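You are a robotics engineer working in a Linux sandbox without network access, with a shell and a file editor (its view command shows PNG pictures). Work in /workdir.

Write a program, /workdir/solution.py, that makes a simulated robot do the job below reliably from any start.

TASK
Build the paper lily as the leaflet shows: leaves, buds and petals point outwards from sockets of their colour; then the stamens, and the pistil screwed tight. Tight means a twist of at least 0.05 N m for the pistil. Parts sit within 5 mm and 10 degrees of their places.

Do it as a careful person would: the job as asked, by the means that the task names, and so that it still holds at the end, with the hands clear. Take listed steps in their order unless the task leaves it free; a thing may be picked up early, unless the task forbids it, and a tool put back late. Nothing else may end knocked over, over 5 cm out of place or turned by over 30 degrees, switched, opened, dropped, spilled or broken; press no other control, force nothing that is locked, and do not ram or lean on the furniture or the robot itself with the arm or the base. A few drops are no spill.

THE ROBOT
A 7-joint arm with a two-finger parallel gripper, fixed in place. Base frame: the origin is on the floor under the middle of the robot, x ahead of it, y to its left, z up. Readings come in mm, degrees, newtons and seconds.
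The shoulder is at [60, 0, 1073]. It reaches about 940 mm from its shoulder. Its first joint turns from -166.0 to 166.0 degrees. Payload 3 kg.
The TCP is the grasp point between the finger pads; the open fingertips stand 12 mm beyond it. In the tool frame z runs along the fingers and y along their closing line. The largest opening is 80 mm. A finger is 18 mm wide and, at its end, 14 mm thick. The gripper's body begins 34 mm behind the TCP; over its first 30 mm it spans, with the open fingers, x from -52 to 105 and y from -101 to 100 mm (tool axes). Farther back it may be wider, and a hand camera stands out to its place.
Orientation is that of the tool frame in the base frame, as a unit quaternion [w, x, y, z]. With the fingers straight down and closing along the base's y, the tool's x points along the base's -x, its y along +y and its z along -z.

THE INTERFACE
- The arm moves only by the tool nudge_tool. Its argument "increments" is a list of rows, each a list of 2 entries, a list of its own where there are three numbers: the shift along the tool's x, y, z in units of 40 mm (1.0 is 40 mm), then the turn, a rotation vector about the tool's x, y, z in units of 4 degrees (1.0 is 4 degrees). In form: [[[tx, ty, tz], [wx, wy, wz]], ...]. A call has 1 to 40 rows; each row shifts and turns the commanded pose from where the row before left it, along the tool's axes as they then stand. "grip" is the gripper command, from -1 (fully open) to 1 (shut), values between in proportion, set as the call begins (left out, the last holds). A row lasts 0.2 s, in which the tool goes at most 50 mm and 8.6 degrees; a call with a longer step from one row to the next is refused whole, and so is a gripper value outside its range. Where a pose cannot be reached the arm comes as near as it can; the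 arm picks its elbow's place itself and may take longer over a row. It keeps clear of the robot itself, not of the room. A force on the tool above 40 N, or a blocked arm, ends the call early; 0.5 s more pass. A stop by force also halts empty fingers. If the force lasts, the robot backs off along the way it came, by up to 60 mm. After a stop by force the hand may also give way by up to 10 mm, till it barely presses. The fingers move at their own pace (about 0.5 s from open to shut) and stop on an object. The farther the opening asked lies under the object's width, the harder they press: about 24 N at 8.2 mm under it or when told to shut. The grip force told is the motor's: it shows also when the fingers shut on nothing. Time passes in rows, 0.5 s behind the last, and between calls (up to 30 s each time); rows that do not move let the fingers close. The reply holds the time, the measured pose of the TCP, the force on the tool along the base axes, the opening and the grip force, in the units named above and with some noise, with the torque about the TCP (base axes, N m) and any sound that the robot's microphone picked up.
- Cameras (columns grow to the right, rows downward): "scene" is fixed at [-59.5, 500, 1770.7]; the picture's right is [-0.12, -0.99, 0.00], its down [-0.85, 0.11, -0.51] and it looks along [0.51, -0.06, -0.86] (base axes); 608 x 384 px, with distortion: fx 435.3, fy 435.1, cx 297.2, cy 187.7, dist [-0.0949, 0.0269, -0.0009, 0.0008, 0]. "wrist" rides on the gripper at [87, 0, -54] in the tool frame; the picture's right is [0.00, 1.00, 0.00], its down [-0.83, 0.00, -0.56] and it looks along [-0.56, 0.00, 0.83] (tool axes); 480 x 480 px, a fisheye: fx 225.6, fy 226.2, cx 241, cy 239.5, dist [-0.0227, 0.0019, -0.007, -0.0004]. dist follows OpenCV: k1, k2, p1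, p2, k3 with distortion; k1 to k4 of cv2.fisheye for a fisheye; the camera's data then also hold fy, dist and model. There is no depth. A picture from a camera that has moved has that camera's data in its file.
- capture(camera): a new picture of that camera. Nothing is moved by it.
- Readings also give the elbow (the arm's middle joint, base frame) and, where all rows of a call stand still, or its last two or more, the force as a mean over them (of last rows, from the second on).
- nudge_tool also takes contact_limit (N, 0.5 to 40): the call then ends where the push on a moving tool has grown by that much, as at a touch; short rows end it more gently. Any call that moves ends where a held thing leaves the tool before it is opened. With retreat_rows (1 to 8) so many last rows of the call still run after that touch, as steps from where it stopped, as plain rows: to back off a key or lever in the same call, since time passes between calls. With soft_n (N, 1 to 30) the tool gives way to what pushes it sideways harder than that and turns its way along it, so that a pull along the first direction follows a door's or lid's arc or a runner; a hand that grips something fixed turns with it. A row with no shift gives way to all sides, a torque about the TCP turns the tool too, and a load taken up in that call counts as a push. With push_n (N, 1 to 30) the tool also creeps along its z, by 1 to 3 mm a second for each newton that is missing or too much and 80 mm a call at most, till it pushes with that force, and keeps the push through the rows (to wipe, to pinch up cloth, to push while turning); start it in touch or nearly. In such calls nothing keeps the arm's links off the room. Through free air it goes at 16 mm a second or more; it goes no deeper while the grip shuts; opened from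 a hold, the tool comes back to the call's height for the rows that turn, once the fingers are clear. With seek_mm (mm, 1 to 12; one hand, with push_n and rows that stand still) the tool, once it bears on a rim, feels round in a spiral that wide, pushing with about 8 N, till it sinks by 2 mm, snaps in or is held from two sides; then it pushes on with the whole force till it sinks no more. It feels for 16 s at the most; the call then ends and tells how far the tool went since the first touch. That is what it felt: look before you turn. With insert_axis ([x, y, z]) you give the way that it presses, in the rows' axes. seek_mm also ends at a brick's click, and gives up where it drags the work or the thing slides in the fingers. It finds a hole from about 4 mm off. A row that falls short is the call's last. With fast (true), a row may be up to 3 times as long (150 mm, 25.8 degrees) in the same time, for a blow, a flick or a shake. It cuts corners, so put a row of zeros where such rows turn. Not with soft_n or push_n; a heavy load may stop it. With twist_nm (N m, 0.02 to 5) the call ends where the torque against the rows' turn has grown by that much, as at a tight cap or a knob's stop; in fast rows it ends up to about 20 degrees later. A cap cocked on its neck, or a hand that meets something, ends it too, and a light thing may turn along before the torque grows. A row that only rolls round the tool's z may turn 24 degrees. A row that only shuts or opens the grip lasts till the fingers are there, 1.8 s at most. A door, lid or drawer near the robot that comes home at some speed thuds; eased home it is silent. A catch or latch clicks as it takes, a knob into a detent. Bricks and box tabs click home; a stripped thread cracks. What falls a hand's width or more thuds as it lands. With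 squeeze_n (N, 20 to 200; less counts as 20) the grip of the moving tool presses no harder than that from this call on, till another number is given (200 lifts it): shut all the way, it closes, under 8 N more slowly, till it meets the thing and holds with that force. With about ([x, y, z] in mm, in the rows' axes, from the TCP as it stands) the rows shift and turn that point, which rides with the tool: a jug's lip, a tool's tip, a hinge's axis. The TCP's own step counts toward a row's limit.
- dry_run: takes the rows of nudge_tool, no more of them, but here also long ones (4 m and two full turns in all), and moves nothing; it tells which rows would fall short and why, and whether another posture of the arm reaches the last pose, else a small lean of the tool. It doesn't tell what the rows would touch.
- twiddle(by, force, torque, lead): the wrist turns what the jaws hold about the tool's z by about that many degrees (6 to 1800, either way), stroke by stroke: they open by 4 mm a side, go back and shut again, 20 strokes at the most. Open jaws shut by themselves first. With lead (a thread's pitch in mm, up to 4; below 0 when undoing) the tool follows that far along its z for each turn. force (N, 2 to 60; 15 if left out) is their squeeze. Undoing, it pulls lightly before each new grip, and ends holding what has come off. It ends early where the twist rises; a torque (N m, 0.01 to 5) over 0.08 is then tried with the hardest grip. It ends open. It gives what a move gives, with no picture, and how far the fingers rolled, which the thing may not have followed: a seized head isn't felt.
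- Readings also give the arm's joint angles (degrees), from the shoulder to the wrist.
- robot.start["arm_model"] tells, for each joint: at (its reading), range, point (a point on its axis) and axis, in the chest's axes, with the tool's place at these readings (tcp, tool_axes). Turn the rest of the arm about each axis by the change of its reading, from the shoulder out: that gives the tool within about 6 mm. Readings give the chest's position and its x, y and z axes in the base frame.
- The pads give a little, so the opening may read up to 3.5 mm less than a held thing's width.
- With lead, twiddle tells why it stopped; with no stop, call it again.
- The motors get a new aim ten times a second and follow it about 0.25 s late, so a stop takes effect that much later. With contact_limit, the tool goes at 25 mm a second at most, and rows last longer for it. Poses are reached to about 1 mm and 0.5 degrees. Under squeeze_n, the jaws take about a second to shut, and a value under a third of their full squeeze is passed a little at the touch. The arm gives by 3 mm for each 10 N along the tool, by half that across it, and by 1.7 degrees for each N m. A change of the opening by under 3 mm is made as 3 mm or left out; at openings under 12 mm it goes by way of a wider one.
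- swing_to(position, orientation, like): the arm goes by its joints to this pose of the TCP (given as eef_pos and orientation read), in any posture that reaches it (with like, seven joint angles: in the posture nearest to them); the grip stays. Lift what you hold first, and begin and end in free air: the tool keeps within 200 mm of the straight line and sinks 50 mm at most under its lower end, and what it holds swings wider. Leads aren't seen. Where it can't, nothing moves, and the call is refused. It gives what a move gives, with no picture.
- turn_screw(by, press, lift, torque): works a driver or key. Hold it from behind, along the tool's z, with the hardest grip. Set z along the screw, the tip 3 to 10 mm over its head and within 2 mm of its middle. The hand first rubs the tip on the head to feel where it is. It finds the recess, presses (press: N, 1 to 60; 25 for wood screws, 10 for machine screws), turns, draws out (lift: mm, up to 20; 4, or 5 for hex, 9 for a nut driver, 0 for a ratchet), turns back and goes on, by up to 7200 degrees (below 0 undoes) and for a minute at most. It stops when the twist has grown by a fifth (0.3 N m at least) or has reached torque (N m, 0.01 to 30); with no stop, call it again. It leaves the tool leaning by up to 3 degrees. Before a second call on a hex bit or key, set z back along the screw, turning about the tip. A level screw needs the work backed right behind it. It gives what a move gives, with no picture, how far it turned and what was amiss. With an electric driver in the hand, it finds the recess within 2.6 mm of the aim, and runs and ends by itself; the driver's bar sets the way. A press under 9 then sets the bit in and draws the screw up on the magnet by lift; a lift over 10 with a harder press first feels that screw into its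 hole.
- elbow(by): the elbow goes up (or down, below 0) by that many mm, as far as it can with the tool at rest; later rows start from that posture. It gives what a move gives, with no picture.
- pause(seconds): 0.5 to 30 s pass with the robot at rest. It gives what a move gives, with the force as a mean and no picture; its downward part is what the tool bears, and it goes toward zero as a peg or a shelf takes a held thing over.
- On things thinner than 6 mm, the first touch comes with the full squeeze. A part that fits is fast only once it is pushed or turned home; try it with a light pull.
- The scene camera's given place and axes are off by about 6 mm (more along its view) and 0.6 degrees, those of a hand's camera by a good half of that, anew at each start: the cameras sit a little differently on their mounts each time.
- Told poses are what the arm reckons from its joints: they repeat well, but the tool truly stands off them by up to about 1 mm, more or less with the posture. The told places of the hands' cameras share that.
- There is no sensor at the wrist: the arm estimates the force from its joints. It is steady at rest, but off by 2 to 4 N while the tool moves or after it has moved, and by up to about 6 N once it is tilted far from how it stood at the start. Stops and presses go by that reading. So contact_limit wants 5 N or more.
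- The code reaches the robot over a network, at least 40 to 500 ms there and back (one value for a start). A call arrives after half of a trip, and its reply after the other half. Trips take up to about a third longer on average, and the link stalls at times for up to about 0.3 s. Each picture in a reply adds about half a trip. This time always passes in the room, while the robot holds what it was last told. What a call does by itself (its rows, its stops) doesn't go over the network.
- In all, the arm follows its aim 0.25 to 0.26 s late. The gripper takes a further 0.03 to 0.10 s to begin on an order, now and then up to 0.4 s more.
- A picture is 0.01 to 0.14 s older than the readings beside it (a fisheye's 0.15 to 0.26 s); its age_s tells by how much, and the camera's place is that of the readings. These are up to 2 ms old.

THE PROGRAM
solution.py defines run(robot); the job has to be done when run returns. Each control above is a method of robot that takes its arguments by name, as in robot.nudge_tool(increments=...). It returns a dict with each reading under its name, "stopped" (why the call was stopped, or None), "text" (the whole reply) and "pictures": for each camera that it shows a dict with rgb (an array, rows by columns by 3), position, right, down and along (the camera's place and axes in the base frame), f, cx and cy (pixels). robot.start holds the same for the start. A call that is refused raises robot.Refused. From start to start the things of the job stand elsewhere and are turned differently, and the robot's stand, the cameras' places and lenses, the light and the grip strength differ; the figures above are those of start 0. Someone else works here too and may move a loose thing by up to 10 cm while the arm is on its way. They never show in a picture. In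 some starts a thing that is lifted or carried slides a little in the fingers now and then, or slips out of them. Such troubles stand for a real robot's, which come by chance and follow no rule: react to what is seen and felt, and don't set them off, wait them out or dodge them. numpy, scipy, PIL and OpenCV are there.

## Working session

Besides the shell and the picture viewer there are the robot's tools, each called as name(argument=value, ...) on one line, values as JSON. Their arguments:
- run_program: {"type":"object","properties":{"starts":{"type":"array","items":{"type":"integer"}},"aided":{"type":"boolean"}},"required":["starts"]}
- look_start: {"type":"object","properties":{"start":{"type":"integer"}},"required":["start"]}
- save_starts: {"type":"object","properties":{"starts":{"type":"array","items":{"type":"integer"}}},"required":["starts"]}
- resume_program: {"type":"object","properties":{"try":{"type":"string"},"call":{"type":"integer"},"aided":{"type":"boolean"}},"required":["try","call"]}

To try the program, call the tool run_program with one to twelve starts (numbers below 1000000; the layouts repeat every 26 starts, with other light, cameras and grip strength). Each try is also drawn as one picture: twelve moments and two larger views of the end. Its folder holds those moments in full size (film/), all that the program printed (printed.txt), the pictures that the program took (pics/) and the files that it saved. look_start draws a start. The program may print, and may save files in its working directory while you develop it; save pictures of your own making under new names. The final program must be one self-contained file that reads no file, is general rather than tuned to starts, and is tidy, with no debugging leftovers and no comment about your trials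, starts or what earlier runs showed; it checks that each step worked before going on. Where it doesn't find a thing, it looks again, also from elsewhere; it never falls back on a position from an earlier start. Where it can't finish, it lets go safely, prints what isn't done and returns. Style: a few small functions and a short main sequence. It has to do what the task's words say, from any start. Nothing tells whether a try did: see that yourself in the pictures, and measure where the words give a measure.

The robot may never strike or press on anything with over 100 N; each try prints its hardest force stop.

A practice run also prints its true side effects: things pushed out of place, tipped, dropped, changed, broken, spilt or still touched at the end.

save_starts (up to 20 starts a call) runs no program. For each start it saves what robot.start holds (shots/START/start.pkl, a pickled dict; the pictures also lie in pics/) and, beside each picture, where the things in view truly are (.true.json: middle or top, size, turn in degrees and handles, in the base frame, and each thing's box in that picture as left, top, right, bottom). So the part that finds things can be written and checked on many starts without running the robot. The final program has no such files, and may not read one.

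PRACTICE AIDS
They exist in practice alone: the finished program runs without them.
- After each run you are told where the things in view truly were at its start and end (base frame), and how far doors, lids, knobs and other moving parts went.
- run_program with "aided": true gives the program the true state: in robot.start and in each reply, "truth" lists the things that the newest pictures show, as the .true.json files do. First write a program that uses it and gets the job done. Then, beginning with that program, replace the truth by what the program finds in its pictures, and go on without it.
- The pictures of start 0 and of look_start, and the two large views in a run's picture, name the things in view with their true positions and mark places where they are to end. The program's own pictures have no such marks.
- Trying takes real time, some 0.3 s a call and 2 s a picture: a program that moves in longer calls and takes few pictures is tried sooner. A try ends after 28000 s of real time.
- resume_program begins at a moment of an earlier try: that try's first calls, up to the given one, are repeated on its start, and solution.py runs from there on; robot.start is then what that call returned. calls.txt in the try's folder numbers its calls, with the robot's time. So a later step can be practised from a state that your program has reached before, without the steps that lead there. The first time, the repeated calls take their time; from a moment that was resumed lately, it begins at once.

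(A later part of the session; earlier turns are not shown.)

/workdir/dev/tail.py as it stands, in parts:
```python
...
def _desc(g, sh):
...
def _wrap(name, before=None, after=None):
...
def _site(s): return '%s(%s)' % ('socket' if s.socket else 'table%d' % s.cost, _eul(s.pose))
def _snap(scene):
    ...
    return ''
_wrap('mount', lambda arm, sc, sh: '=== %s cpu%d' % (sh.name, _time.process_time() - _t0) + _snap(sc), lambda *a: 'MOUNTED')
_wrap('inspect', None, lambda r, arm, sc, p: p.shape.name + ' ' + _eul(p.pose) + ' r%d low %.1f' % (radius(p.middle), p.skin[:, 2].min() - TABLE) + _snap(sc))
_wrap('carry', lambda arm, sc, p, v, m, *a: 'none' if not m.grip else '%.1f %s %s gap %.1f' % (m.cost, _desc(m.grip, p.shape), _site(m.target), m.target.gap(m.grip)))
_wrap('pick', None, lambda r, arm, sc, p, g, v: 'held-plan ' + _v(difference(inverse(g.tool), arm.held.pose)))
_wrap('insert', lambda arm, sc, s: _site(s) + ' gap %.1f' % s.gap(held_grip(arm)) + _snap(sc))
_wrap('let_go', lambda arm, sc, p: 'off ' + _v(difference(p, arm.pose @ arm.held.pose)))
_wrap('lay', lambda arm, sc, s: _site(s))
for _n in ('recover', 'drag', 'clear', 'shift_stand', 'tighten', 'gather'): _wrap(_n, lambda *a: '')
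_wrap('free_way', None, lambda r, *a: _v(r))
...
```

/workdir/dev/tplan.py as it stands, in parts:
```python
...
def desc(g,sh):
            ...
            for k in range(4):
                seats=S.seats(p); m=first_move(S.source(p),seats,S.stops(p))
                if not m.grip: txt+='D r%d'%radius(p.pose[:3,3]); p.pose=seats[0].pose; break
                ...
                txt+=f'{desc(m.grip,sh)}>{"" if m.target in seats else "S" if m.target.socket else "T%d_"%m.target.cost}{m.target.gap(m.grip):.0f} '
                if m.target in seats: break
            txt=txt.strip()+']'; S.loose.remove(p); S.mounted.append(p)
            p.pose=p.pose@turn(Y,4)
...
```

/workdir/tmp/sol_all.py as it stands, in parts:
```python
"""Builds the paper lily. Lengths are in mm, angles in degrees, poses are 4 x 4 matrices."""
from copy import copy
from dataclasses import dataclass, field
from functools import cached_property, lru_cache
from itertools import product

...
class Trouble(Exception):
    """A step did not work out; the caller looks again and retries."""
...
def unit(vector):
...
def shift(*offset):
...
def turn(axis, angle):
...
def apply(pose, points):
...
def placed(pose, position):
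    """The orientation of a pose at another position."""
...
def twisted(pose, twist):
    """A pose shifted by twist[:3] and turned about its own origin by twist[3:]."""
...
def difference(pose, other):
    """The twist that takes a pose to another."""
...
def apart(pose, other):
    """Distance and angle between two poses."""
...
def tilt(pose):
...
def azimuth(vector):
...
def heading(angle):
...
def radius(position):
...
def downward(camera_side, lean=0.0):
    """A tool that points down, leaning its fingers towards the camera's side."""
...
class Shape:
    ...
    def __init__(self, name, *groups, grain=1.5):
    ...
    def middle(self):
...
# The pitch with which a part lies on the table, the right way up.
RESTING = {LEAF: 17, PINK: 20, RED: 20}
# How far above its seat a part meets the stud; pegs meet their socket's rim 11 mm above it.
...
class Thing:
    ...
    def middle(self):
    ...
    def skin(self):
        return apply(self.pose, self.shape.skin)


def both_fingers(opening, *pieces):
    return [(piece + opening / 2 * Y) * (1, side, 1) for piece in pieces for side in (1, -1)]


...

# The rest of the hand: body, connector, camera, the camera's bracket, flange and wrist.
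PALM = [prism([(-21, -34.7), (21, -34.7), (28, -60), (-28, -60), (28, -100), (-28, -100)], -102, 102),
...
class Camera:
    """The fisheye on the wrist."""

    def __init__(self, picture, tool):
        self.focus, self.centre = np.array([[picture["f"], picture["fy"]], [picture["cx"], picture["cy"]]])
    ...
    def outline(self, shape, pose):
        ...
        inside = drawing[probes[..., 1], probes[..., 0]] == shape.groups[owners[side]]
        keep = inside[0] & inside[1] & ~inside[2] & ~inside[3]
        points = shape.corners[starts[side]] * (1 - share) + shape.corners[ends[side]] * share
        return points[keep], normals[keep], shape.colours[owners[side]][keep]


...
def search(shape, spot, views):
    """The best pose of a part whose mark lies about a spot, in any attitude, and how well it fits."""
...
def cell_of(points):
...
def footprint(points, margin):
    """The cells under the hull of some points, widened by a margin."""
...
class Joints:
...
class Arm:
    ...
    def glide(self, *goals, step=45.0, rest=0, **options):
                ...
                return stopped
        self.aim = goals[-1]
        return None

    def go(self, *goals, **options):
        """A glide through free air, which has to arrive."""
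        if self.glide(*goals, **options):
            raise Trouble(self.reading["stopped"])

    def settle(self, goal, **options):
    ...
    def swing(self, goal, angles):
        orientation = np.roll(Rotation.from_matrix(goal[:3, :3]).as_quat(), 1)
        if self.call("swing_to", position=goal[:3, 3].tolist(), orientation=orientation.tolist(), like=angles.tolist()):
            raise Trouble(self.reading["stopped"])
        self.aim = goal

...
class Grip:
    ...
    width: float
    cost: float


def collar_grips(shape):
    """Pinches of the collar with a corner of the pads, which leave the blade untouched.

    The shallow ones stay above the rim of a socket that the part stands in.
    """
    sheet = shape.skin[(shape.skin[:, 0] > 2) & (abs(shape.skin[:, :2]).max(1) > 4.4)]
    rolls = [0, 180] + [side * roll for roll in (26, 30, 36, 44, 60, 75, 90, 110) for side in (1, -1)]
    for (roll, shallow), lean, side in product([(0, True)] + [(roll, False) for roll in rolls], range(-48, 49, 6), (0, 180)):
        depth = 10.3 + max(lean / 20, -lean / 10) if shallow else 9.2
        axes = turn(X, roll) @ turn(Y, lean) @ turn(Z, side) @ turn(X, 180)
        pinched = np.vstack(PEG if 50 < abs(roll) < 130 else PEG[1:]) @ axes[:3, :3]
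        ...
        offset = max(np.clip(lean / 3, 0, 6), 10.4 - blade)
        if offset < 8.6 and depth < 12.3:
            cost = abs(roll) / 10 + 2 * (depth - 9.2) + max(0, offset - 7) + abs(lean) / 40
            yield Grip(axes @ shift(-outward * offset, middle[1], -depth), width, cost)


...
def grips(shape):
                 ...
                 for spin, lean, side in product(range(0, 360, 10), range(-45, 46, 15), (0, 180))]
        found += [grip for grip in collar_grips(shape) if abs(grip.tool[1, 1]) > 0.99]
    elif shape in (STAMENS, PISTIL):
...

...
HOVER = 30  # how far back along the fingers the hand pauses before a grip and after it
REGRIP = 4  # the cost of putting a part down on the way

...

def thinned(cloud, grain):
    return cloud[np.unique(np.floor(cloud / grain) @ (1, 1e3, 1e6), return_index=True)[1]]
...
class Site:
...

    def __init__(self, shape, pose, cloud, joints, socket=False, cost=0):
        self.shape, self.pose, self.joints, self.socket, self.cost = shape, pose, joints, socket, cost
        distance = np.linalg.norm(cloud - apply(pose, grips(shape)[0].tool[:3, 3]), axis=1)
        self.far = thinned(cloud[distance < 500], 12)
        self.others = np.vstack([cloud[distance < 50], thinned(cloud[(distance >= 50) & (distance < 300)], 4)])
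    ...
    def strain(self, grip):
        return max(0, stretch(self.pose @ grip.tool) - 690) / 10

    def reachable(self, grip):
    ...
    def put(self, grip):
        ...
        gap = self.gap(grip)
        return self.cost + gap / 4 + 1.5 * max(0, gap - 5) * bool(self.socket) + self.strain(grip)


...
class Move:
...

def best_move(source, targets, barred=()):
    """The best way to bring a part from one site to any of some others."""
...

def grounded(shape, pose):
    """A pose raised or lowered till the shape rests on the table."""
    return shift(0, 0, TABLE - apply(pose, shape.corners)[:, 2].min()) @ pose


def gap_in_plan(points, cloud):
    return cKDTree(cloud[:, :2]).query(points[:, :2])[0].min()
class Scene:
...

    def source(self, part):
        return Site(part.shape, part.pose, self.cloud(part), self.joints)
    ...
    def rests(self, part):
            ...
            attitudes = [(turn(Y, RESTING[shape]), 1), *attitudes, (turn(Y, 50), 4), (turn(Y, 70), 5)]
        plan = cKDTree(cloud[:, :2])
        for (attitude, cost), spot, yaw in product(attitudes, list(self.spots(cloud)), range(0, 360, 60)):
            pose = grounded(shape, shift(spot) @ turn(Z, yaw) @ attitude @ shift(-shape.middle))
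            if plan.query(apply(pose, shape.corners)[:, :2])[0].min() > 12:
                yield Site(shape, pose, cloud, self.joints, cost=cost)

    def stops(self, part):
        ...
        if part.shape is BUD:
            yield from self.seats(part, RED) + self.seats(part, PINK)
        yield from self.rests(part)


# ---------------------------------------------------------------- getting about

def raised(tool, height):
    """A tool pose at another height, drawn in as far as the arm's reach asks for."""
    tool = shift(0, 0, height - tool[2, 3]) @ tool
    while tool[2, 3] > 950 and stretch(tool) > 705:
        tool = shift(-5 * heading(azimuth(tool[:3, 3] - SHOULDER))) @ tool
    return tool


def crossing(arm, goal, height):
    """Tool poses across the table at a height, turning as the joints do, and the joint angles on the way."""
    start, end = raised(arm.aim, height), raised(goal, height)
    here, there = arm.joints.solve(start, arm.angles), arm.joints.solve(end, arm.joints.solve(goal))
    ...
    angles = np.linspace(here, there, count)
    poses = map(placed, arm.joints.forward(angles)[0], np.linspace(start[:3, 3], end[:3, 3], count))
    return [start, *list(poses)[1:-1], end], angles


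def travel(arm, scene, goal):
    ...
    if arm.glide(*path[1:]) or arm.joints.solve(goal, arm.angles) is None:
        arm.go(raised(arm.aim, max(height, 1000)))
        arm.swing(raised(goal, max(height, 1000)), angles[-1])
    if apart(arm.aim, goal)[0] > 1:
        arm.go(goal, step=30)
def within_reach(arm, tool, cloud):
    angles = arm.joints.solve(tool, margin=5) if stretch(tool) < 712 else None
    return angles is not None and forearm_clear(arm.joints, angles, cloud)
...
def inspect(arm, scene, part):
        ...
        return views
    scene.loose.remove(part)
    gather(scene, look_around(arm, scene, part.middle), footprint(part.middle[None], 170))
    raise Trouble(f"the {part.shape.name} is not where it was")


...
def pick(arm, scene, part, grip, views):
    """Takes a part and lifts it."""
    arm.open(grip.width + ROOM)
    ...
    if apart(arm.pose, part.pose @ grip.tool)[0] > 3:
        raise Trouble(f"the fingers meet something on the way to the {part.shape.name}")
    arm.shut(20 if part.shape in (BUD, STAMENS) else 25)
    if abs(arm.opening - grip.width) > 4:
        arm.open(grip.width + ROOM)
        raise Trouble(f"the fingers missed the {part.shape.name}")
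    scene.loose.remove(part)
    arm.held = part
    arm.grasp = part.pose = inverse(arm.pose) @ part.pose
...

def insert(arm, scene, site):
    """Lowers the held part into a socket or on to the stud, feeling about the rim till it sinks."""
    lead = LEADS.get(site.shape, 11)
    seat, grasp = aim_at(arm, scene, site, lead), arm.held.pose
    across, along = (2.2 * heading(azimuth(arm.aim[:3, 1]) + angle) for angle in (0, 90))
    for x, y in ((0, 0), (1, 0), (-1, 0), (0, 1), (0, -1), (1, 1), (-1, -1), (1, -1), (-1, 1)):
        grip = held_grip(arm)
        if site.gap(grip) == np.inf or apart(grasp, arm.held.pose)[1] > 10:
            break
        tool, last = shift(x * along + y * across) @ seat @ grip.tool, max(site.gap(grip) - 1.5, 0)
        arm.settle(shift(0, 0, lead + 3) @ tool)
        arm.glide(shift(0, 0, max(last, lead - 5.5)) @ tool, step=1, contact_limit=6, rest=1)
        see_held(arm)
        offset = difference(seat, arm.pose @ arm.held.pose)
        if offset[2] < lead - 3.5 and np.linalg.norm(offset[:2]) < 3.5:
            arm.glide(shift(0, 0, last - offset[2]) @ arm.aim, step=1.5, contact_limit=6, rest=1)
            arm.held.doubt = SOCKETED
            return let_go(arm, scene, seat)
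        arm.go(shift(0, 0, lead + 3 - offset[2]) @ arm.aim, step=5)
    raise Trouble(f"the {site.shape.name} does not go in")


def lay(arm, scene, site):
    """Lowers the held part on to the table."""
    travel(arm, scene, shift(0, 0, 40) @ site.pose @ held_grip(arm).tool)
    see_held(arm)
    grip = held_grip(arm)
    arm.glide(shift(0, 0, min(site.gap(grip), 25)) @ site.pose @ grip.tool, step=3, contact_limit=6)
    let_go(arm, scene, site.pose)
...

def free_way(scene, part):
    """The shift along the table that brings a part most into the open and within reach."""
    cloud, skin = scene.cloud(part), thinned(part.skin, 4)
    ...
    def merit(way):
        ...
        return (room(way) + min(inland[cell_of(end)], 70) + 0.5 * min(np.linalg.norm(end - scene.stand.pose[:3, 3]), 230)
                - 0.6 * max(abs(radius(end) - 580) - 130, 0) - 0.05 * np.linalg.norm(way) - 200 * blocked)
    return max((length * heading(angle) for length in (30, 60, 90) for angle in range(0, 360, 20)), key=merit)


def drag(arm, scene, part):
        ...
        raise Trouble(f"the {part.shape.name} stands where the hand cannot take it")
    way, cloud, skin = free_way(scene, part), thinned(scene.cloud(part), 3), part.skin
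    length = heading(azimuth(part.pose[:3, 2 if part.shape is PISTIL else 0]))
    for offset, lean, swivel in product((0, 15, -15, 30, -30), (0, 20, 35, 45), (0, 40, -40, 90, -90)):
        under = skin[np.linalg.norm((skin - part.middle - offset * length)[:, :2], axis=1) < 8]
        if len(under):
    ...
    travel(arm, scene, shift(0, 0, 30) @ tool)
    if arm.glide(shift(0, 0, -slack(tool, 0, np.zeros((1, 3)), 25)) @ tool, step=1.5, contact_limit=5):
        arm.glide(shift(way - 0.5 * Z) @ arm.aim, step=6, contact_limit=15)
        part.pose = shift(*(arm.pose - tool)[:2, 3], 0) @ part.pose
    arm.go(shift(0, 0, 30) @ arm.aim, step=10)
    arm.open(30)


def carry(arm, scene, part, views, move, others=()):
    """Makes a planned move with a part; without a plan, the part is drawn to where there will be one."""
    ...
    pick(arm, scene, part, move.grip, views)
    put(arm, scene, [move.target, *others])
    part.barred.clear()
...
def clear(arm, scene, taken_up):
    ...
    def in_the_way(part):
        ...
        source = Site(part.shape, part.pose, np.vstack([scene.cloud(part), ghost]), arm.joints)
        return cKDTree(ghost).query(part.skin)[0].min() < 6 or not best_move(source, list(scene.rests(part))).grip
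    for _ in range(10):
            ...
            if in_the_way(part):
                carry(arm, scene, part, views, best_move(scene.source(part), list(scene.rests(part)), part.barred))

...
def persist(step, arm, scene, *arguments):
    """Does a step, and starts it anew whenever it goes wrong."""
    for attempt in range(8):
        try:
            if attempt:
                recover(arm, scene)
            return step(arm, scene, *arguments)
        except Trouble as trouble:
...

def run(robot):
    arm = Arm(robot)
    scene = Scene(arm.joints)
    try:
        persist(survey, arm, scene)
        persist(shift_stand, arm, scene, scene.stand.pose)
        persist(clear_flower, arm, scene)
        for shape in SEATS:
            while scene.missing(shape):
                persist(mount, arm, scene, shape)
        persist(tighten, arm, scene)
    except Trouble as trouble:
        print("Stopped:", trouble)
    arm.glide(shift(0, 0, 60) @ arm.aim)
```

```bash
cd /workdir && cp -r src tmp/src_v2 && cat > tmp/ed.py <<'E'
import re,sys
def sub(f,a,b):
    p='/workdir/'+('src/' if not f.startswith('dev') else '')+f; import glob; p=glob.glob(p+'*')[0]; s=open(p).read()
    assert s.count(a)==1,(f,s.count(a),a[:70]); open(p,'w').write(s.replace(a,b))
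def fn(f,name,new):
    """replace a top-level def (or a method, if name starts with spaces)"""
    import glob; p=glob.glob('/workdir/src/'+f+'*')[0]; s=open(p).read(); ind=name[:len(name)-len(name.lstrip())]
    m=re.search(r'^%sdef %s\(.*?(?=\n+%s\S|\n+\S|\Z)'%(ind,name.strip(),ind),s,re.S|re.M); assert m,name
    open(p,'w').write(s[:m.start()]+new.strip('\n')+s[m.end():]+('\n' if m.end()==len(s) else ''))
E
cat > tmp/e.py <<'E'
from ed import *
sub('p0','from copy import copy\n','from contextlib import suppress\nfrom copy import copy\n')
sub('p0','import product','import chain, product')
sub('p1','RED: 20}','RED: 24}')
sub('p2','keep = inside[0] & inside[1] & ~inside[2] & ~inside[3]\n        points = shape.corners[starts[side]] * (1 - share) + shape.corners[ends[side]] * share\n',
 'points = shape.corners[starts[side]] * (1 - share) + shape.corners[ends[side]] * share\n        keep = inside[0] & inside[1] & ~inside[2] & ~inside[3] & (apply(pose, points)[:, 2] > self.NEAREST)\n')
sub('p2','''    """The fisheye on the wrist."""\n''','''    """The fisheye on the wrist."""\n    NEAREST = 21  # it shows nothing that is closer\n''')
sub('p3','''        self.aim = goals[-1]
        return None
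''','''        short = (apart(self.pose, goals[-1]) > (6, 4)).any()
        self.aim = self.pose if short or "push_n" in options else goals[-1]
        return "the arm fell short" if short else None
''')
sub('p3','''        if self.glide(*goals, **options):
            raise Trouble(self.reading["stopped"])
''','''        if stopped := self.glide(*goals, **options):
            raise Trouble(stopped)
''')
sub('p3','''        if self.call("swing_to", position=goal[:3, 3].tolist(), orientation=orientation.tolist(), like=angles.tolist()):
            raise Trouble(self.reading["stopped"])
''','''        if stopped := self.call("swing_to", position=goal[:3, 3].tolist(), orientation=orientation.tolist(),
                                like=angles.tolist()):
            raise Trouble(stopped)
''')
sub('p4','''    cost: float


def collar''','''    cost: float

    @property
    def side(self):
        """1 if the camera is towards the part's tip, else -1."""
        return 1 if self.tool[0, 0] > 0 else -1

    @property
    def flat(self):
        return abs(self.tool[1, 1]) > 0.99


def collar''')
sub('p4','''        if offset < 8.6 and depth < 12.3:
            cost = abs(roll) / 10 + 2 * (depth - 9.2) + max(0, offset - 7) + abs(lean) / 40
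            yield Grip(axes @ shift(-outward * offset, middle[1], -depth), width, cost)
''','''        tool = axes @ shift(-outward * offset, middle[1], -depth)
        blinding = max(0, 25 - np.linalg.norm(shape.skin - apply(tool, LENS), axis=1).min())
        if offset < 8.6 and depth < 12.3 and blinding < 10:
            cost = abs(roll) / 10 + 2 * (depth - 9.2) + max(0, offset - 7) + abs(lean) / 40 + blinding / 4
            yield Grip(tool, width, cost)
''')
sub('p1','''# The rest of the hand''','''LENS = (87, 0, -54)\n# The rest of the hand''')
sub('p4','if abs(grip.tool[1, 1]) > 0.99]','if grip.flat]')
sub('p4','''REGRIP = 4  # the cost of putting a part down on the way''','''LOOSE = 14  # an opening with which the fingers leave a collar free, but keep it from falling over
REGRIP, RETAKE = 2, 5  # the cost of changing the grip on the way: in place, or by letting go and starting anew''')
sub('p4','''    def __init__(self, shape, pose, cloud, joints, socket=False, cost=0):
        self.shape, self.pose, self.joints, self.socket, self.cost = shape, pose, joints, socket, cost
''','''    def __init__(self, shape, pose, cloud, joints, socket=False, cost=0):
        self.shape, self.pose, self.joints, self.socket, self.cost = shape, pose, joints, socket, cost
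        self.upright = not socket and abs(tilt(pose) - RESTING.get(shape, -9)) < 1
''')
sub('p4','''        return max(0, stretch(self.pose @ grip.tool) - 690) / 10
''','''        return max(0, abs(stretch(self.pose @ grip.tool) - 495) - 195) / 10
''')
sub('p4','''        return self.cost + gap / 4 + 1.5 * max(0, gap - 5) * bool(self.socket) + self.strain(grip)
''','''        return self.cost + gap / 4 + 1.5 * max(0, gap - 5) * self.socket + self.strain(grip)

    def propped(self, grip):
        """How an upright part is set down for a change of grip: leaning aside if the hand would be rolled too far."""
        across = (self.pose @ grip.tool)[:3, 1]
        roll = np.degrees(np.arcsin(across[2]))
        excess = (roll - np.clip(roll, -24, 24)) * unit(np.cross(Z, across))
        return grounded(self.shape, twisted(self.pose, np.r_[0, 0, 0, excess]))
''')
fn('p4','best_move','''
def best_move(source, targets, choice):
    """The best way to bring a part from one site to any of some others, with a choice of grips."""
    best = Move()
    for grip in choice:
        if grip.cost < best.cost and grip.cost + source.take(grip) < best.cost:
            for target in targets:
                cost = grip.cost + source.take(grip) + target.put(grip)
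                if cost < best.cost and source.reachable(grip) and target.reachable(grip):
                    best = Move(cost, grip, target)
    return best


def onward_move(stop, seats, grip):
    """The best way on from a stop, by a grip that the hand can shift to from the given one without leaving the part."""
    if not stop.upright or abs(grip.tool[1, 1]) < 0.68 or slack(stop.propped(grip) @ grip.tool, LOOSE, stop.others) < 1:
        return Move()
    return best_move(stop, seats, [other for other in grips(stop.shape) if other.flat and other.side == grip.side])
''')
fn('p4','first_move','''
def first_move(source, seats, stops, choice):
    """The first move of the best way to a seat: straight there, or by a stop where the grip is changed."""
    best = best_move(source, seats, choice)
    for stop, side in ((stop, side) for stop in stops for side in (1, -1)):
        if best.cost < REGRIP + 3:
            break
        first = best_move(source, [stop], [grip for grip in choice if grip.side == side])
        if first.cost + REGRIP < best.cost:
            first.cost += min(REGRIP + onward_move(stop, seats, first.grip).cost,
                              RETAKE + best_move(stop, seats, grips(source.shape)).cost, 35)
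            best = min(best, first, key=lambda move: move.cost)
    return best
''')
g='''def grounded(shape, pose):
    """A pose raised or lowered till the shape rests on the table."""
    return shift(0, 0, TABLE - apply(pose, shape.corners)[:, 2].min()) @ pose


'''
sub('p5',g,''); sub('p4','def thinned(',g+'def thinned(')
sub('p1','''        return apply(self.pose, self.shape.skin)
''','''        return apply(self.pose, self.shape.skin)

    @property
    def grips(self):
        return [grip for grip in grips(self.shape) if grip not in self.barred]
''')
sub('p5','''        plan = cKDTree(cloud[:, :2])
        for (attitude, cost), spot, yaw in product(attitudes, list(self.spots(cloud)), range(0, 360, 60)):
            pose = grounded(shape, shift(spot) @ turn(Z, yaw) @ attitude @ shift(-shape.middle))
            if plan.query(apply(pose, shape.corners)[:, :2])[0].min() > 12:
                yield Site(shape, pose, cloud, self.joints, cost=cost)
''','''        plan, places = cKDTree(cloud[:, :2]), list(product(self.spots(cloud), range(0, 360, 60)))
        for (attitude, cost), (spot, yaw) in product(attitudes, places):
            pose = grounded(shape, shift(spot) @ turn(Z, yaw) @ attitude @ shift(-shape.middle))
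            if plan.query(apply(pose, shape.corners)[:, :2])[0].min() > 12:
                yield Site(shape, pose, cloud, self.joints, cost=cost + np.linalg.norm(spot - part.middle) / 1000)
''')
sub('p5','''            yield from self.seats(part, RED) + self.seats(part, PINK)
''','''            yield from self.seats(part, RED) + self.seats(part, PINK)
        if part.shape in RESTING:
            upright = turn(Z, azimuth(part.pose[:3, 0])) @ turn(Y, RESTING[part.shape])
            pose, cloud = grounded(part.shape, placed(upright, part.pose[:3, 3])), self.cloud(part)
            corners = apply(pose, part.shape.corners)
            if gap_in_plan(corners, cloud) > 8 and footprint(FLOOR_PLAN[self.top], -25)[cell_of(corners)].all():
                yield Site(part.shape, pose, cloud, self.joints, cost=0.5)
''')
fn('p6','raised','''
def raised(tool, height):
    """A tool pose at another height, drawn in or pushed out as far as the arm's reach asks for."""
    tool = shift(0, 0, height - tool[2, 3]) @ tool
    outward = heading(azimuth(tool[:3, 3] - SHOULDER))
    while tool[2, 3] > 950 and stretch(tool) > 705:
        tool = shift(-5 * outward) @ tool
    while stretch(tool) < 255:
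        tool = shift(5 * outward) @ tool
    return tool
''')
sub('p6','''    poses = map(placed, arm.joints.forward(angles)[0], np.linspace(start[:3, 3], end[:3, 3], count))
    return [start, *list(poses)[1:-1], end], angles
''','''    arc = np.linspace(*((radius(pose[:3, 3]), azimuth(pose[:3, 3] - SHOULDER)) for pose in (start, end)), count)
    poses = [placed(pose, (*SHOULDER[:2], height) + reach * heading(side))
             for pose, (reach, side) in zip(arm.joints.forward(angles)[0], arc)]
    return [start, *poses[1:-1], end], angles


def swing_over(arm, goal, angles):
    """Changes the arm's posture high over the table; by way of a plain one, if it cannot be done at once."""
    arm.glide(raised(arm.aim, goal[2, 3]))
    try:
        arm.swing(goal, angles)
    except Trouble:
        side = azimuth(arm.aim[:3, 3] - SHOULDER)
        plain = placed(downward(side), SHOULDER + 500 * heading(side) + 30 * Z)
        arm.swing(plain, arm.joints.solve(plain))
        arm.swing(goal, angles)
''')
sub('p6','''        arm.go(raised(arm.aim, max(height, 1000)))
        arm.swing(raised(goal, max(height, 1000)), angles[-1])
''','''        swing_over(arm, raised(goal, max(height, 1000)), angles[-1])
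''')
sub('p6','if stretch(tool) < 712 else None','if 270 < stretch(tool) < 712 else None')
sub('p6','''    scene.loose.remove(part)
    gather(scene, look_around(arm, scene, part.middle), footprint(part.middle[None], 170))
    raise Trouble(f"the {part.shape.name} is not where it was")
''','''    seek(arm, scene, part)
    raise Trouble(f"the {part.shape.name} is not where it was")


def seek(arm, scene, part):
    """Forgets a part, and looks for what lies about its last place."""
    scene.loose.remove(part)
    gather(scene, look_around(arm, scene, part.middle), footprint(part.middle[None], 170))
''')
sub('p6','''on the way to the {part.shape.name}")
    arm.shut(''','''on the way to the {part.shape.name}")
    take_hold(arm, scene, part, grip)


def take_hold(arm, scene, part, grip):
    """Shuts the fingers on a part, lifts it and looks at how it sits."""
    arm.shut(''')
sub('p6','"""Takes a part and lifts it."""','"""Brings the fingers round a part, and takes it."""')
fn('p6','let_go','''
def give_up(arm, scene, pose):
    """Counts the held part as loose again, in the pose in which it is expected to end."""
    part, arm.held = arm.held, None
    part.pose = pose
    scene.loose.append(part)
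    return part


def let_go(arm, scene, pose):
    """Opens the fingers a little and backs away along them."""
    give_up(arm, scene, pose)
    arm.open(max(arm.opening + RELEASE + 0.5, 13))
    arm.go(arm.aim @ shift(0, 0, -HOVER), step=8)
''')
fn('p6','insert','''
def insert(arm, scene, site):
    """Lowers the held part into a socket or on to the stud.

    The rim slopes, so the height at which a try is stopped tells how far off the middle it was.
    """
    lead, force = LEADS.get(site.shape, 11), 6 if site.shape is BUD else 9
    seat, grasp = aim_at(arm, scene, site, lead), arm.held.pose
    spots = np.mgrid[-4:4.1:0.25, -4:4.1:0.25].reshape(2, -1).T
    odds = np.exp(-((spots - (1.0 * (site.shape is LEAF), 0)) ** 2).sum(1) / 4)
    for _ in range(12):
        grip, spot = held_grip(arm), spots[odds.argmax()]
        if site.gap(grip) == np.inf or apart(grasp, arm.held.pose)[1] > 10:
            break
        tool, last = seat @ shift(spot, 0) @ grip.tool, max(site.gap(grip) - 1.5, 0)
        arm.settle(shift(0, 0, lead + 3) @ tool)
        arm.glide(shift(0, 0, max(last, lead - 6.5)) @ tool, step=1, contact_limit=force, rest=1)
        see_held(arm)
        offset = difference(seat, arm.pose @ arm.held.pose)
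        if offset[2] < lead - 3.7 and np.linalg.norm(offset[:2]) < 4:
            arm.glide(shift(0, 0, last - offset[2]) @ arm.aim, step=1.5, contact_limit=6, rest=1)
            arm.held.doubt = SOCKETED
            return let_go(arm, scene, seat)
        miss = abs(spots - spot).max(1)
        odds *= (miss > 0.8) * (0.1 + np.exp(-0.5 * (lead - 3.3 + np.minimum(miss, 3.6) - offset[2]) ** 2))
        arm.go(shift(0, 0, lead + 3 - offset[2]) @ arm.aim, step=5)
    raise Trouble(f"the {site.shape.name} does not go in")
''')
fn('p6','lay','''
def regrip(arm, scene, site, grip):
    """Stands the held part on the table and shifts to another grip, with the fingers loosely round the collar."""
    tool = site.propped(held_grip(arm)) @ held_grip(arm).tool
    arm.settle(shift(0, 0, 6) @ tool)
    arm.glide(shift(0, 0, -2) @ tool, step=1, contact_limit=7, rest=1)
    part = give_up(arm, scene, shift(np.minimum(difference(tool, arm.pose)[:3], 1.5)) @ site.pose)
    arm.go(part.pose @ grip.tool, step=3, grip=1 - LOOSE / 40)
    arm.settle(arm.aim)
    take_hold(arm, scene, part, grip)


def lay(arm, scene, site, seats):
    """Brings the held part to the table, and from there on to one of some seats if a change of grip allows it."""
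    travel(arm, scene, shift(0, 0, 40) @ site.pose @ held_grip(arm).tool)
    see_held(arm)
    grip = held_grip(arm)
    move = onward_move(site, seats, grip)
    if move.grip:
        regrip(arm, scene, site, move.grip)
        put(arm, scene, [move.target, *seats])
    else:
        arm.glide(shift(0, 0, min(site.gap(grip), 25)) @ site.pose @ grip.tool, step=3, contact_limit=8)
        let_go(arm, scene, site.pose)
''')
fn('p6','put','''
def put(arm, scene, sites, seats=()):
    """Puts the held part at the first of some sites that its grip allows, or else anywhere on the table."""
    grip = held_grip(arm)
    rests = scene.rests(Thing(arm.held.shape, placed(downward(0) @ arm.held.pose, arm.pose[:3, 3])))
    site = next((site for site in chain(sites, rests) if site.put(grip) < np.inf and site.reachable(grip)), None)
    if site is None:
        raise Trouble(f"there is no place for the {arm.held.shape.name}")
    if site.socket:
        insert(arm, scene, site)
    else:
        lay(arm, scene, site, seats)
''')
sub('p6','''                - 0.6 * max(abs(radius(end) - 580) - 130, 0) - 0.05 * np.linalg.norm(way) - 200 * blocked)
    return max((length * heading(angle) for length in (30, 60, 90) for angle in range(0, 360, 20)), key=merit)
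''','''                - 0.6 * max(abs(radius(end) - 580) - 130, 0) - 0.05 * np.linalg.norm(way)
                - 0.25 * abs(way @ heading(yaw + 90)) - 200 * blocked)
    return max((length * heading(yaw + angle) for length in (30, 60, 90) for angle in range(0, 360, 20)), key=merit)
''')
sub('p6','''def free_way(scene, part):
    """The shift along the table that brings a part most into the open and within reach."""''','''def free_way(scene, part, yaw):
    """The shift that brings a part most into the open and within reach; best along its length, so it does not roll."""''')
sub('p6','''    way, cloud, skin = free_way(scene, part), thinned(scene.cloud(part), 3), part.skin
    length = heading(azimuth(part.pose[:3, 2 if part.shape is PISTIL else 0]))
''','''    yaw = azimuth(part.pose[:3, 2 if part.shape is PISTIL else 0])
    way, cloud, skin = free_way(scene, part, yaw), thinned(scene.cloud(part), 3), part.skin
''')
sub('p6','offset * length)','offset * heading(yaw))')
sub('p6','''    if arm.glide(shift(0, 0, -slack(tool, 0, np.zeros((1, 3)), 25)) @ tool, step=1.5, contact_limit=5):
        arm.glide(shift(way - 0.5 * Z) @ arm.aim, step=6, contact_limit=15)
        part.pose = shift(*(arm.pose - tool)[:2, 3], 0) @ part.pose
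    arm.go(shift(0, 0, 30) @ arm.aim, step=10)
    arm.open(30)
''','''    arm.glide(shift(0, 0, -slack(tool, 0, np.zeros((1, 3)), 25)) @ tool, step=1.5, contact_limit=5)
    arm.glide(arm.aim, rest=6, push_n=6.5)
    arm.glide(shift(way) @ arm.aim, step=2.5, push_n=6.5)
    arm.go(shift(0, 0, 30) @ arm.aim, step=10)
    arm.open(30)
    part.pose = shift(0.8 * way) @ part.pose
    seek(arm, scene, part)
''')
sub('p6','move, others=()):','move, seats=()):')
sub('p6','put(arm, scene, [move.target, *others])','put(arm, scene, [move.target, *seats], seats)')
sub('p7','list(scene.rests(part))).grip','list(scene.rests(part)), grips(part.shape)).grip')
sub('p7','list(scene.rests(part)), part.barred))','list(scene.rests(part)), part.grips))')
fn('p7','mount','''
def advance(arm, scene, shape):
    """Looks at the handiest part of a shape, and makes the next move with it unless it is in its seat."""
    if not scene.spare(shape):
        gather(scene, sweep(arm, scene), True)
    if not scene.spare(shape):
        raise Trouble(f"no {shape.name} is to be seen")
    part = min(scene.spare(shape), key=lambda part: (
        part.doubt != SOCKETED, len(part.barred) // 3, np.linalg.norm(part.middle - arm.pose[:3, 3])))
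    views = inspect(arm, scene, part)
    if scene.sits(part):
        return scene.mount(part)
    seats = scene.seats(part)
    carry(arm, scene, part, views, first_move(scene.source(part), seats, scene.stops(part), part.grips), seats)


def mount_all(arm, scene, shape):
    for _ in range(10 + 5 * len(SEATS[shape])):
        persist(advance, arm, scene, shape)
        if not scene.missing(shape):
            return
    raise Trouble(f"the {shape.name} does not get to its seat")
''')
sub('p5','''    def source(self''','''    def mount(self, part):
        place = min(self.places(part.shape), key=lambda pose: apart(part.pose, pose)[0])
        part.pose = placed(part.pose, place[:3, 3])
        self.loose.remove(part)
        self.mounted.append(part)

    def source(self''')
fn('p7','recover','''
def free_hand(arm, scene):
    """Gets the hand empty and clear after a step went wrong."""
    if arm.held and arm.opening < 3:
        give_up(arm, scene, grounded(arm.held.shape, arm.pose @ arm.held.pose))
    arm.glide(shift(0, 0, 30) @ arm.aim, step=10)
    if arm.held:
        put(arm, scene, [])
''')
sub('p7','''    for attempt in range(8):
        try:
            if attempt:
                recover(arm, scene)
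''','''    for attempt in range(10):
        try:
            if attempt:
                free_hand(arm, scene)
            if attempt and scene.stand:
                locate_stand(arm, scene)
''')
fn('p7','run','''
def run(robot):
    arm = Arm(robot)
    scene = Scene(arm.joints)
    try:
        persist(survey, arm, scene)
        with suppress(Trouble):
            persist(shift_stand, arm, scene, scene.stand.pose)
            persist(clear_flower, arm, scene)
        for shape in SEATS:
            mount_all(arm, scene, shape)
        persist(tighten, arm, scene)
    except Trouble as trouble:
        left = [f"{scene.missing(shape)} x {shape.name}" for shape in SEATS if scene.missing(shape)]
        print(f"Stopped: {trouble}. Not done: {', '.join(left + ['tightening the pistil'])}.")
    with suppress(Trouble):
        free_hand(arm, scene)
''')
sub('dev/tail',"_wrap('mount', lambda arm, sc, sh: '=== %s cpu%d' % (sh.name, _time.process_time() - _t0) + _snap(sc), lambda *a: 'MOUNTED')","_wrap('advance', lambda arm, sc, sh: '=== %s m%d cpu%d' % (sh.name, len(sc.mounted), _time.process_time() - _t0) + _snap(sc))")
sub('dev/tail',"_wrap('pick', None, lambda r, arm, sc, p, g, v:","_wrap('regrip', lambda arm, sc, s, g: _desc(held_grip(arm), s.shape) + ' > ' + _desc(g, s.shape))\n_wrap('take_hold', None, lambda r, arm, sc, p, g:")
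sub('dev/tail',"lambda arm, sc, s: _site(s))","lambda arm, sc, s, *a: _site(s))")
sub('dev/tail',"('recover', ","('free_hand', 'swing_over', 'seek', ")
sub('dev/tplan',"S.stops(p))","S.stops(p),p.grips)")
sub('dev/tplan',"                if m.target in seats: break\n","                o=onward_move(m.target,seats,m.grip)\n                if o.grip: txt+=f'~{desc(o.grip,sh)}>{o.target.gap(o.grip):.0f}'; p.pose=o.target.pose; break\n                if m.target in seats: break\n")
E
cd tmp && python3 e.py && cd .. && ./mk && (./py dev/tplan.py 0 1 2 3 4 5 6 > tmp/a.txt & ./py dev/tplan.py 7 8 9 10 11 12 > tmp/b.txt; wait; cat tmp/a.txt tmp/b.txt)
```

```text
1718 solution.py
0 61 |lea [r0l18i>3] [r0l-48i>T1_0 ~r0l18i>3] [r0l-12i>T1_0 ~r0l18i>4] |bud [D r711] [r-90l30i>S0 r0l36i>2] |pin [r0l24i>5] [r-26l-6o>T1_0 ~r-0l6o>6] [r0l18i>6] |red [r-0l0o>1] [r0l0i>1] [r44l-36i>T4_0 r-0l0o>1]
1 25 |lea [r0l18i>3] [r0l18i>3] [D r907] |bud [D r516] [r-90l15i>S0 r0l36i>2] |pin [r0l18i>6] [r0l0i>7] [D r445] |red [r-0l0o>1] [r-0l0o>1] [r30l0o>T1_7 r-0l0o>1]
2 24 |lea [r0l18i>2] [r0l18i>2] [r0l18i>2] |bud [r-90l15i>S0 r0l30i>5] [D r515] |pin [r0l18i>6] [r0l18i>6] [r0l0i>7] |red [r-0l0o>1] [D r889] [r-26l0i>T2_0 r-0l0o>1]
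3 52 |lea [r0l18i>3] [r0l18i>3] [D r791] |bud [D r675] [r-70l30i>S0 r0l36i>2] |pin [r0l18i>6] [r0l18i>6] [r0l-18i>T1_0 ~r0l18i>6] |red [r26l-30o>T2_0 r-0l0o>1] [r30l-30o>T2_0 r-0l0o>1] [r30l-18i>T1_0 ~r0l0i>1]
4 27 |lea [r0l18i>2] [r0l18i>2] [r0l18i>2] |bud [D r513] [r-50l30i>0] |pin [r0l18i>6] [r-0l6o>6] [r26l-18i>T1_0 ~r0l18i>6] |red [r0l6i>1] [D r791] [r60l-18o>T4_0 r-0l0o>1]
5 46 |lea [r0l18i>3] [r0l18i>3] [r0l18i>4] |bud [D r791] [D r448] |pin [r0l18i>6] [r0l18i>6] [r44l0o>T4_0 r0l6i>6] |red [r-26l-6o>T1_0 ~r-0l0o>1] [D r594] [r30l-18o>T0_0 ~r-0l0o>1]
6 67 |lea [r0l-24i>T1_0 ~r0l18i>4] [r0l18i>4] [r0l18i>4] |bud [r-80l15i>S0 r-0l48o>0] [D r488] |pin [r0l-18i>T1_0 ~r0l18i>6] [r0l18i>6] [r0l18i>6] |red [r-0l0o>1] [r26l-6o>T2_0 ~r-0l0o>1] [r26l-18o>T2_0 ~r-0l0o>1]
7 128 |lea [r0l-12i>T1_0 ~r0l18i>3] [r0l18i>4] [r-0l-18o>T0_0 r-0l-24o>T0_0 r-0l-24o>T0_0 r-0l-24o>T0_0] |bud [r-80l0i>S0 r50l15i>0] [r-90l15i>S0 r-0l48o>0] |pin [r0l18i>6] [r0l-18i>T1_0 ~r0l18i>6] [r-0l6o>5] |red [r-0l-18o>5] [r36l-42i>T1_14 r-0l0o>1] [D r572]
8 116 |lea [r26l12i>3] [r-36l12i>5] [r-75l12i>T5_0 r0l-18i>T0_0 ~r0l18i>4] |bud [r-80l15i>S0 r-0l48o>0] [r130l15i>T6_0 r110l15i>S0 r-0l48o>0] |pin [r-0l-12o>T1_0 ~r-0l12o>6] [r0l18i>6] [r0l18i>6] |red [r30l-18i>T1_0 ~r0l0i>1] [r26l-6o>T1_0 ~r-0l0o>1] [r26l-6o>T1_0 ~r-0l0o>1]
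9 155 |lea [r0l18i>3] [r0l18i>4] [r-0l0o>T0_0 r-0l0o>T0_0 r-0l0o>T0_0 r-0l0o>T0_0] |bud [r-110l15i>S0 r-0l48o>0] [r-80l0i>S0 r50l15i>0] |pin [D r919] [r0l18i>6] [r26l0o>T1_0 r0l12i>6] |red [r0l6i>1] [D r871] [r60l-6i>T4_3 r-0l0o>1]
10 53 |lea [r0l18i>3] [r0l-18i>T1_0 ~r0l18i>4] [r0l18i>3] |bud [r-70l0i>S1 r-0l48o>0] [r0l6i>S0 r0l36i>2] |pin [r0l18i>6] [r0l18i>6] [D r927] |red [r-0l-36o>T1_0 ~r-0l0o>1] [r44l-36i>T4_0 r-0l0o>1] [r26l-6o>T1_0 ~r-0l0o>1]
11 59 |lea [r0l18i>3] [r0l18i>4] [r0l18i>4] |bud [r-90l45i>S0 r-0l48o>0] [r-90l15i>S0 r0l36i>2] |pin [r0l18i>6] [r0l18i>6] [r0l12i>6] |red [r30l-18o>T1_0 ~r-0l0o>1] [r26l-6o>T1_0 ~r-0l0o>1] [r26l-6i>T0_0 ~r0l0i>1]
12 40 |lea [r0l18i>3] [r0l24i>0] [r0l18i>4] |bud [D r497] [r-20l15i>0] |pin [r0l18i>6] [r0l12i>6] [r-0l-24o>T1_0 ~r-0l12o>6] |red [D r395] [r36l-24o>T1_8 ~r-0l0o>1] [r36l-30o>T0_8 ~r-0l0o>1]
```

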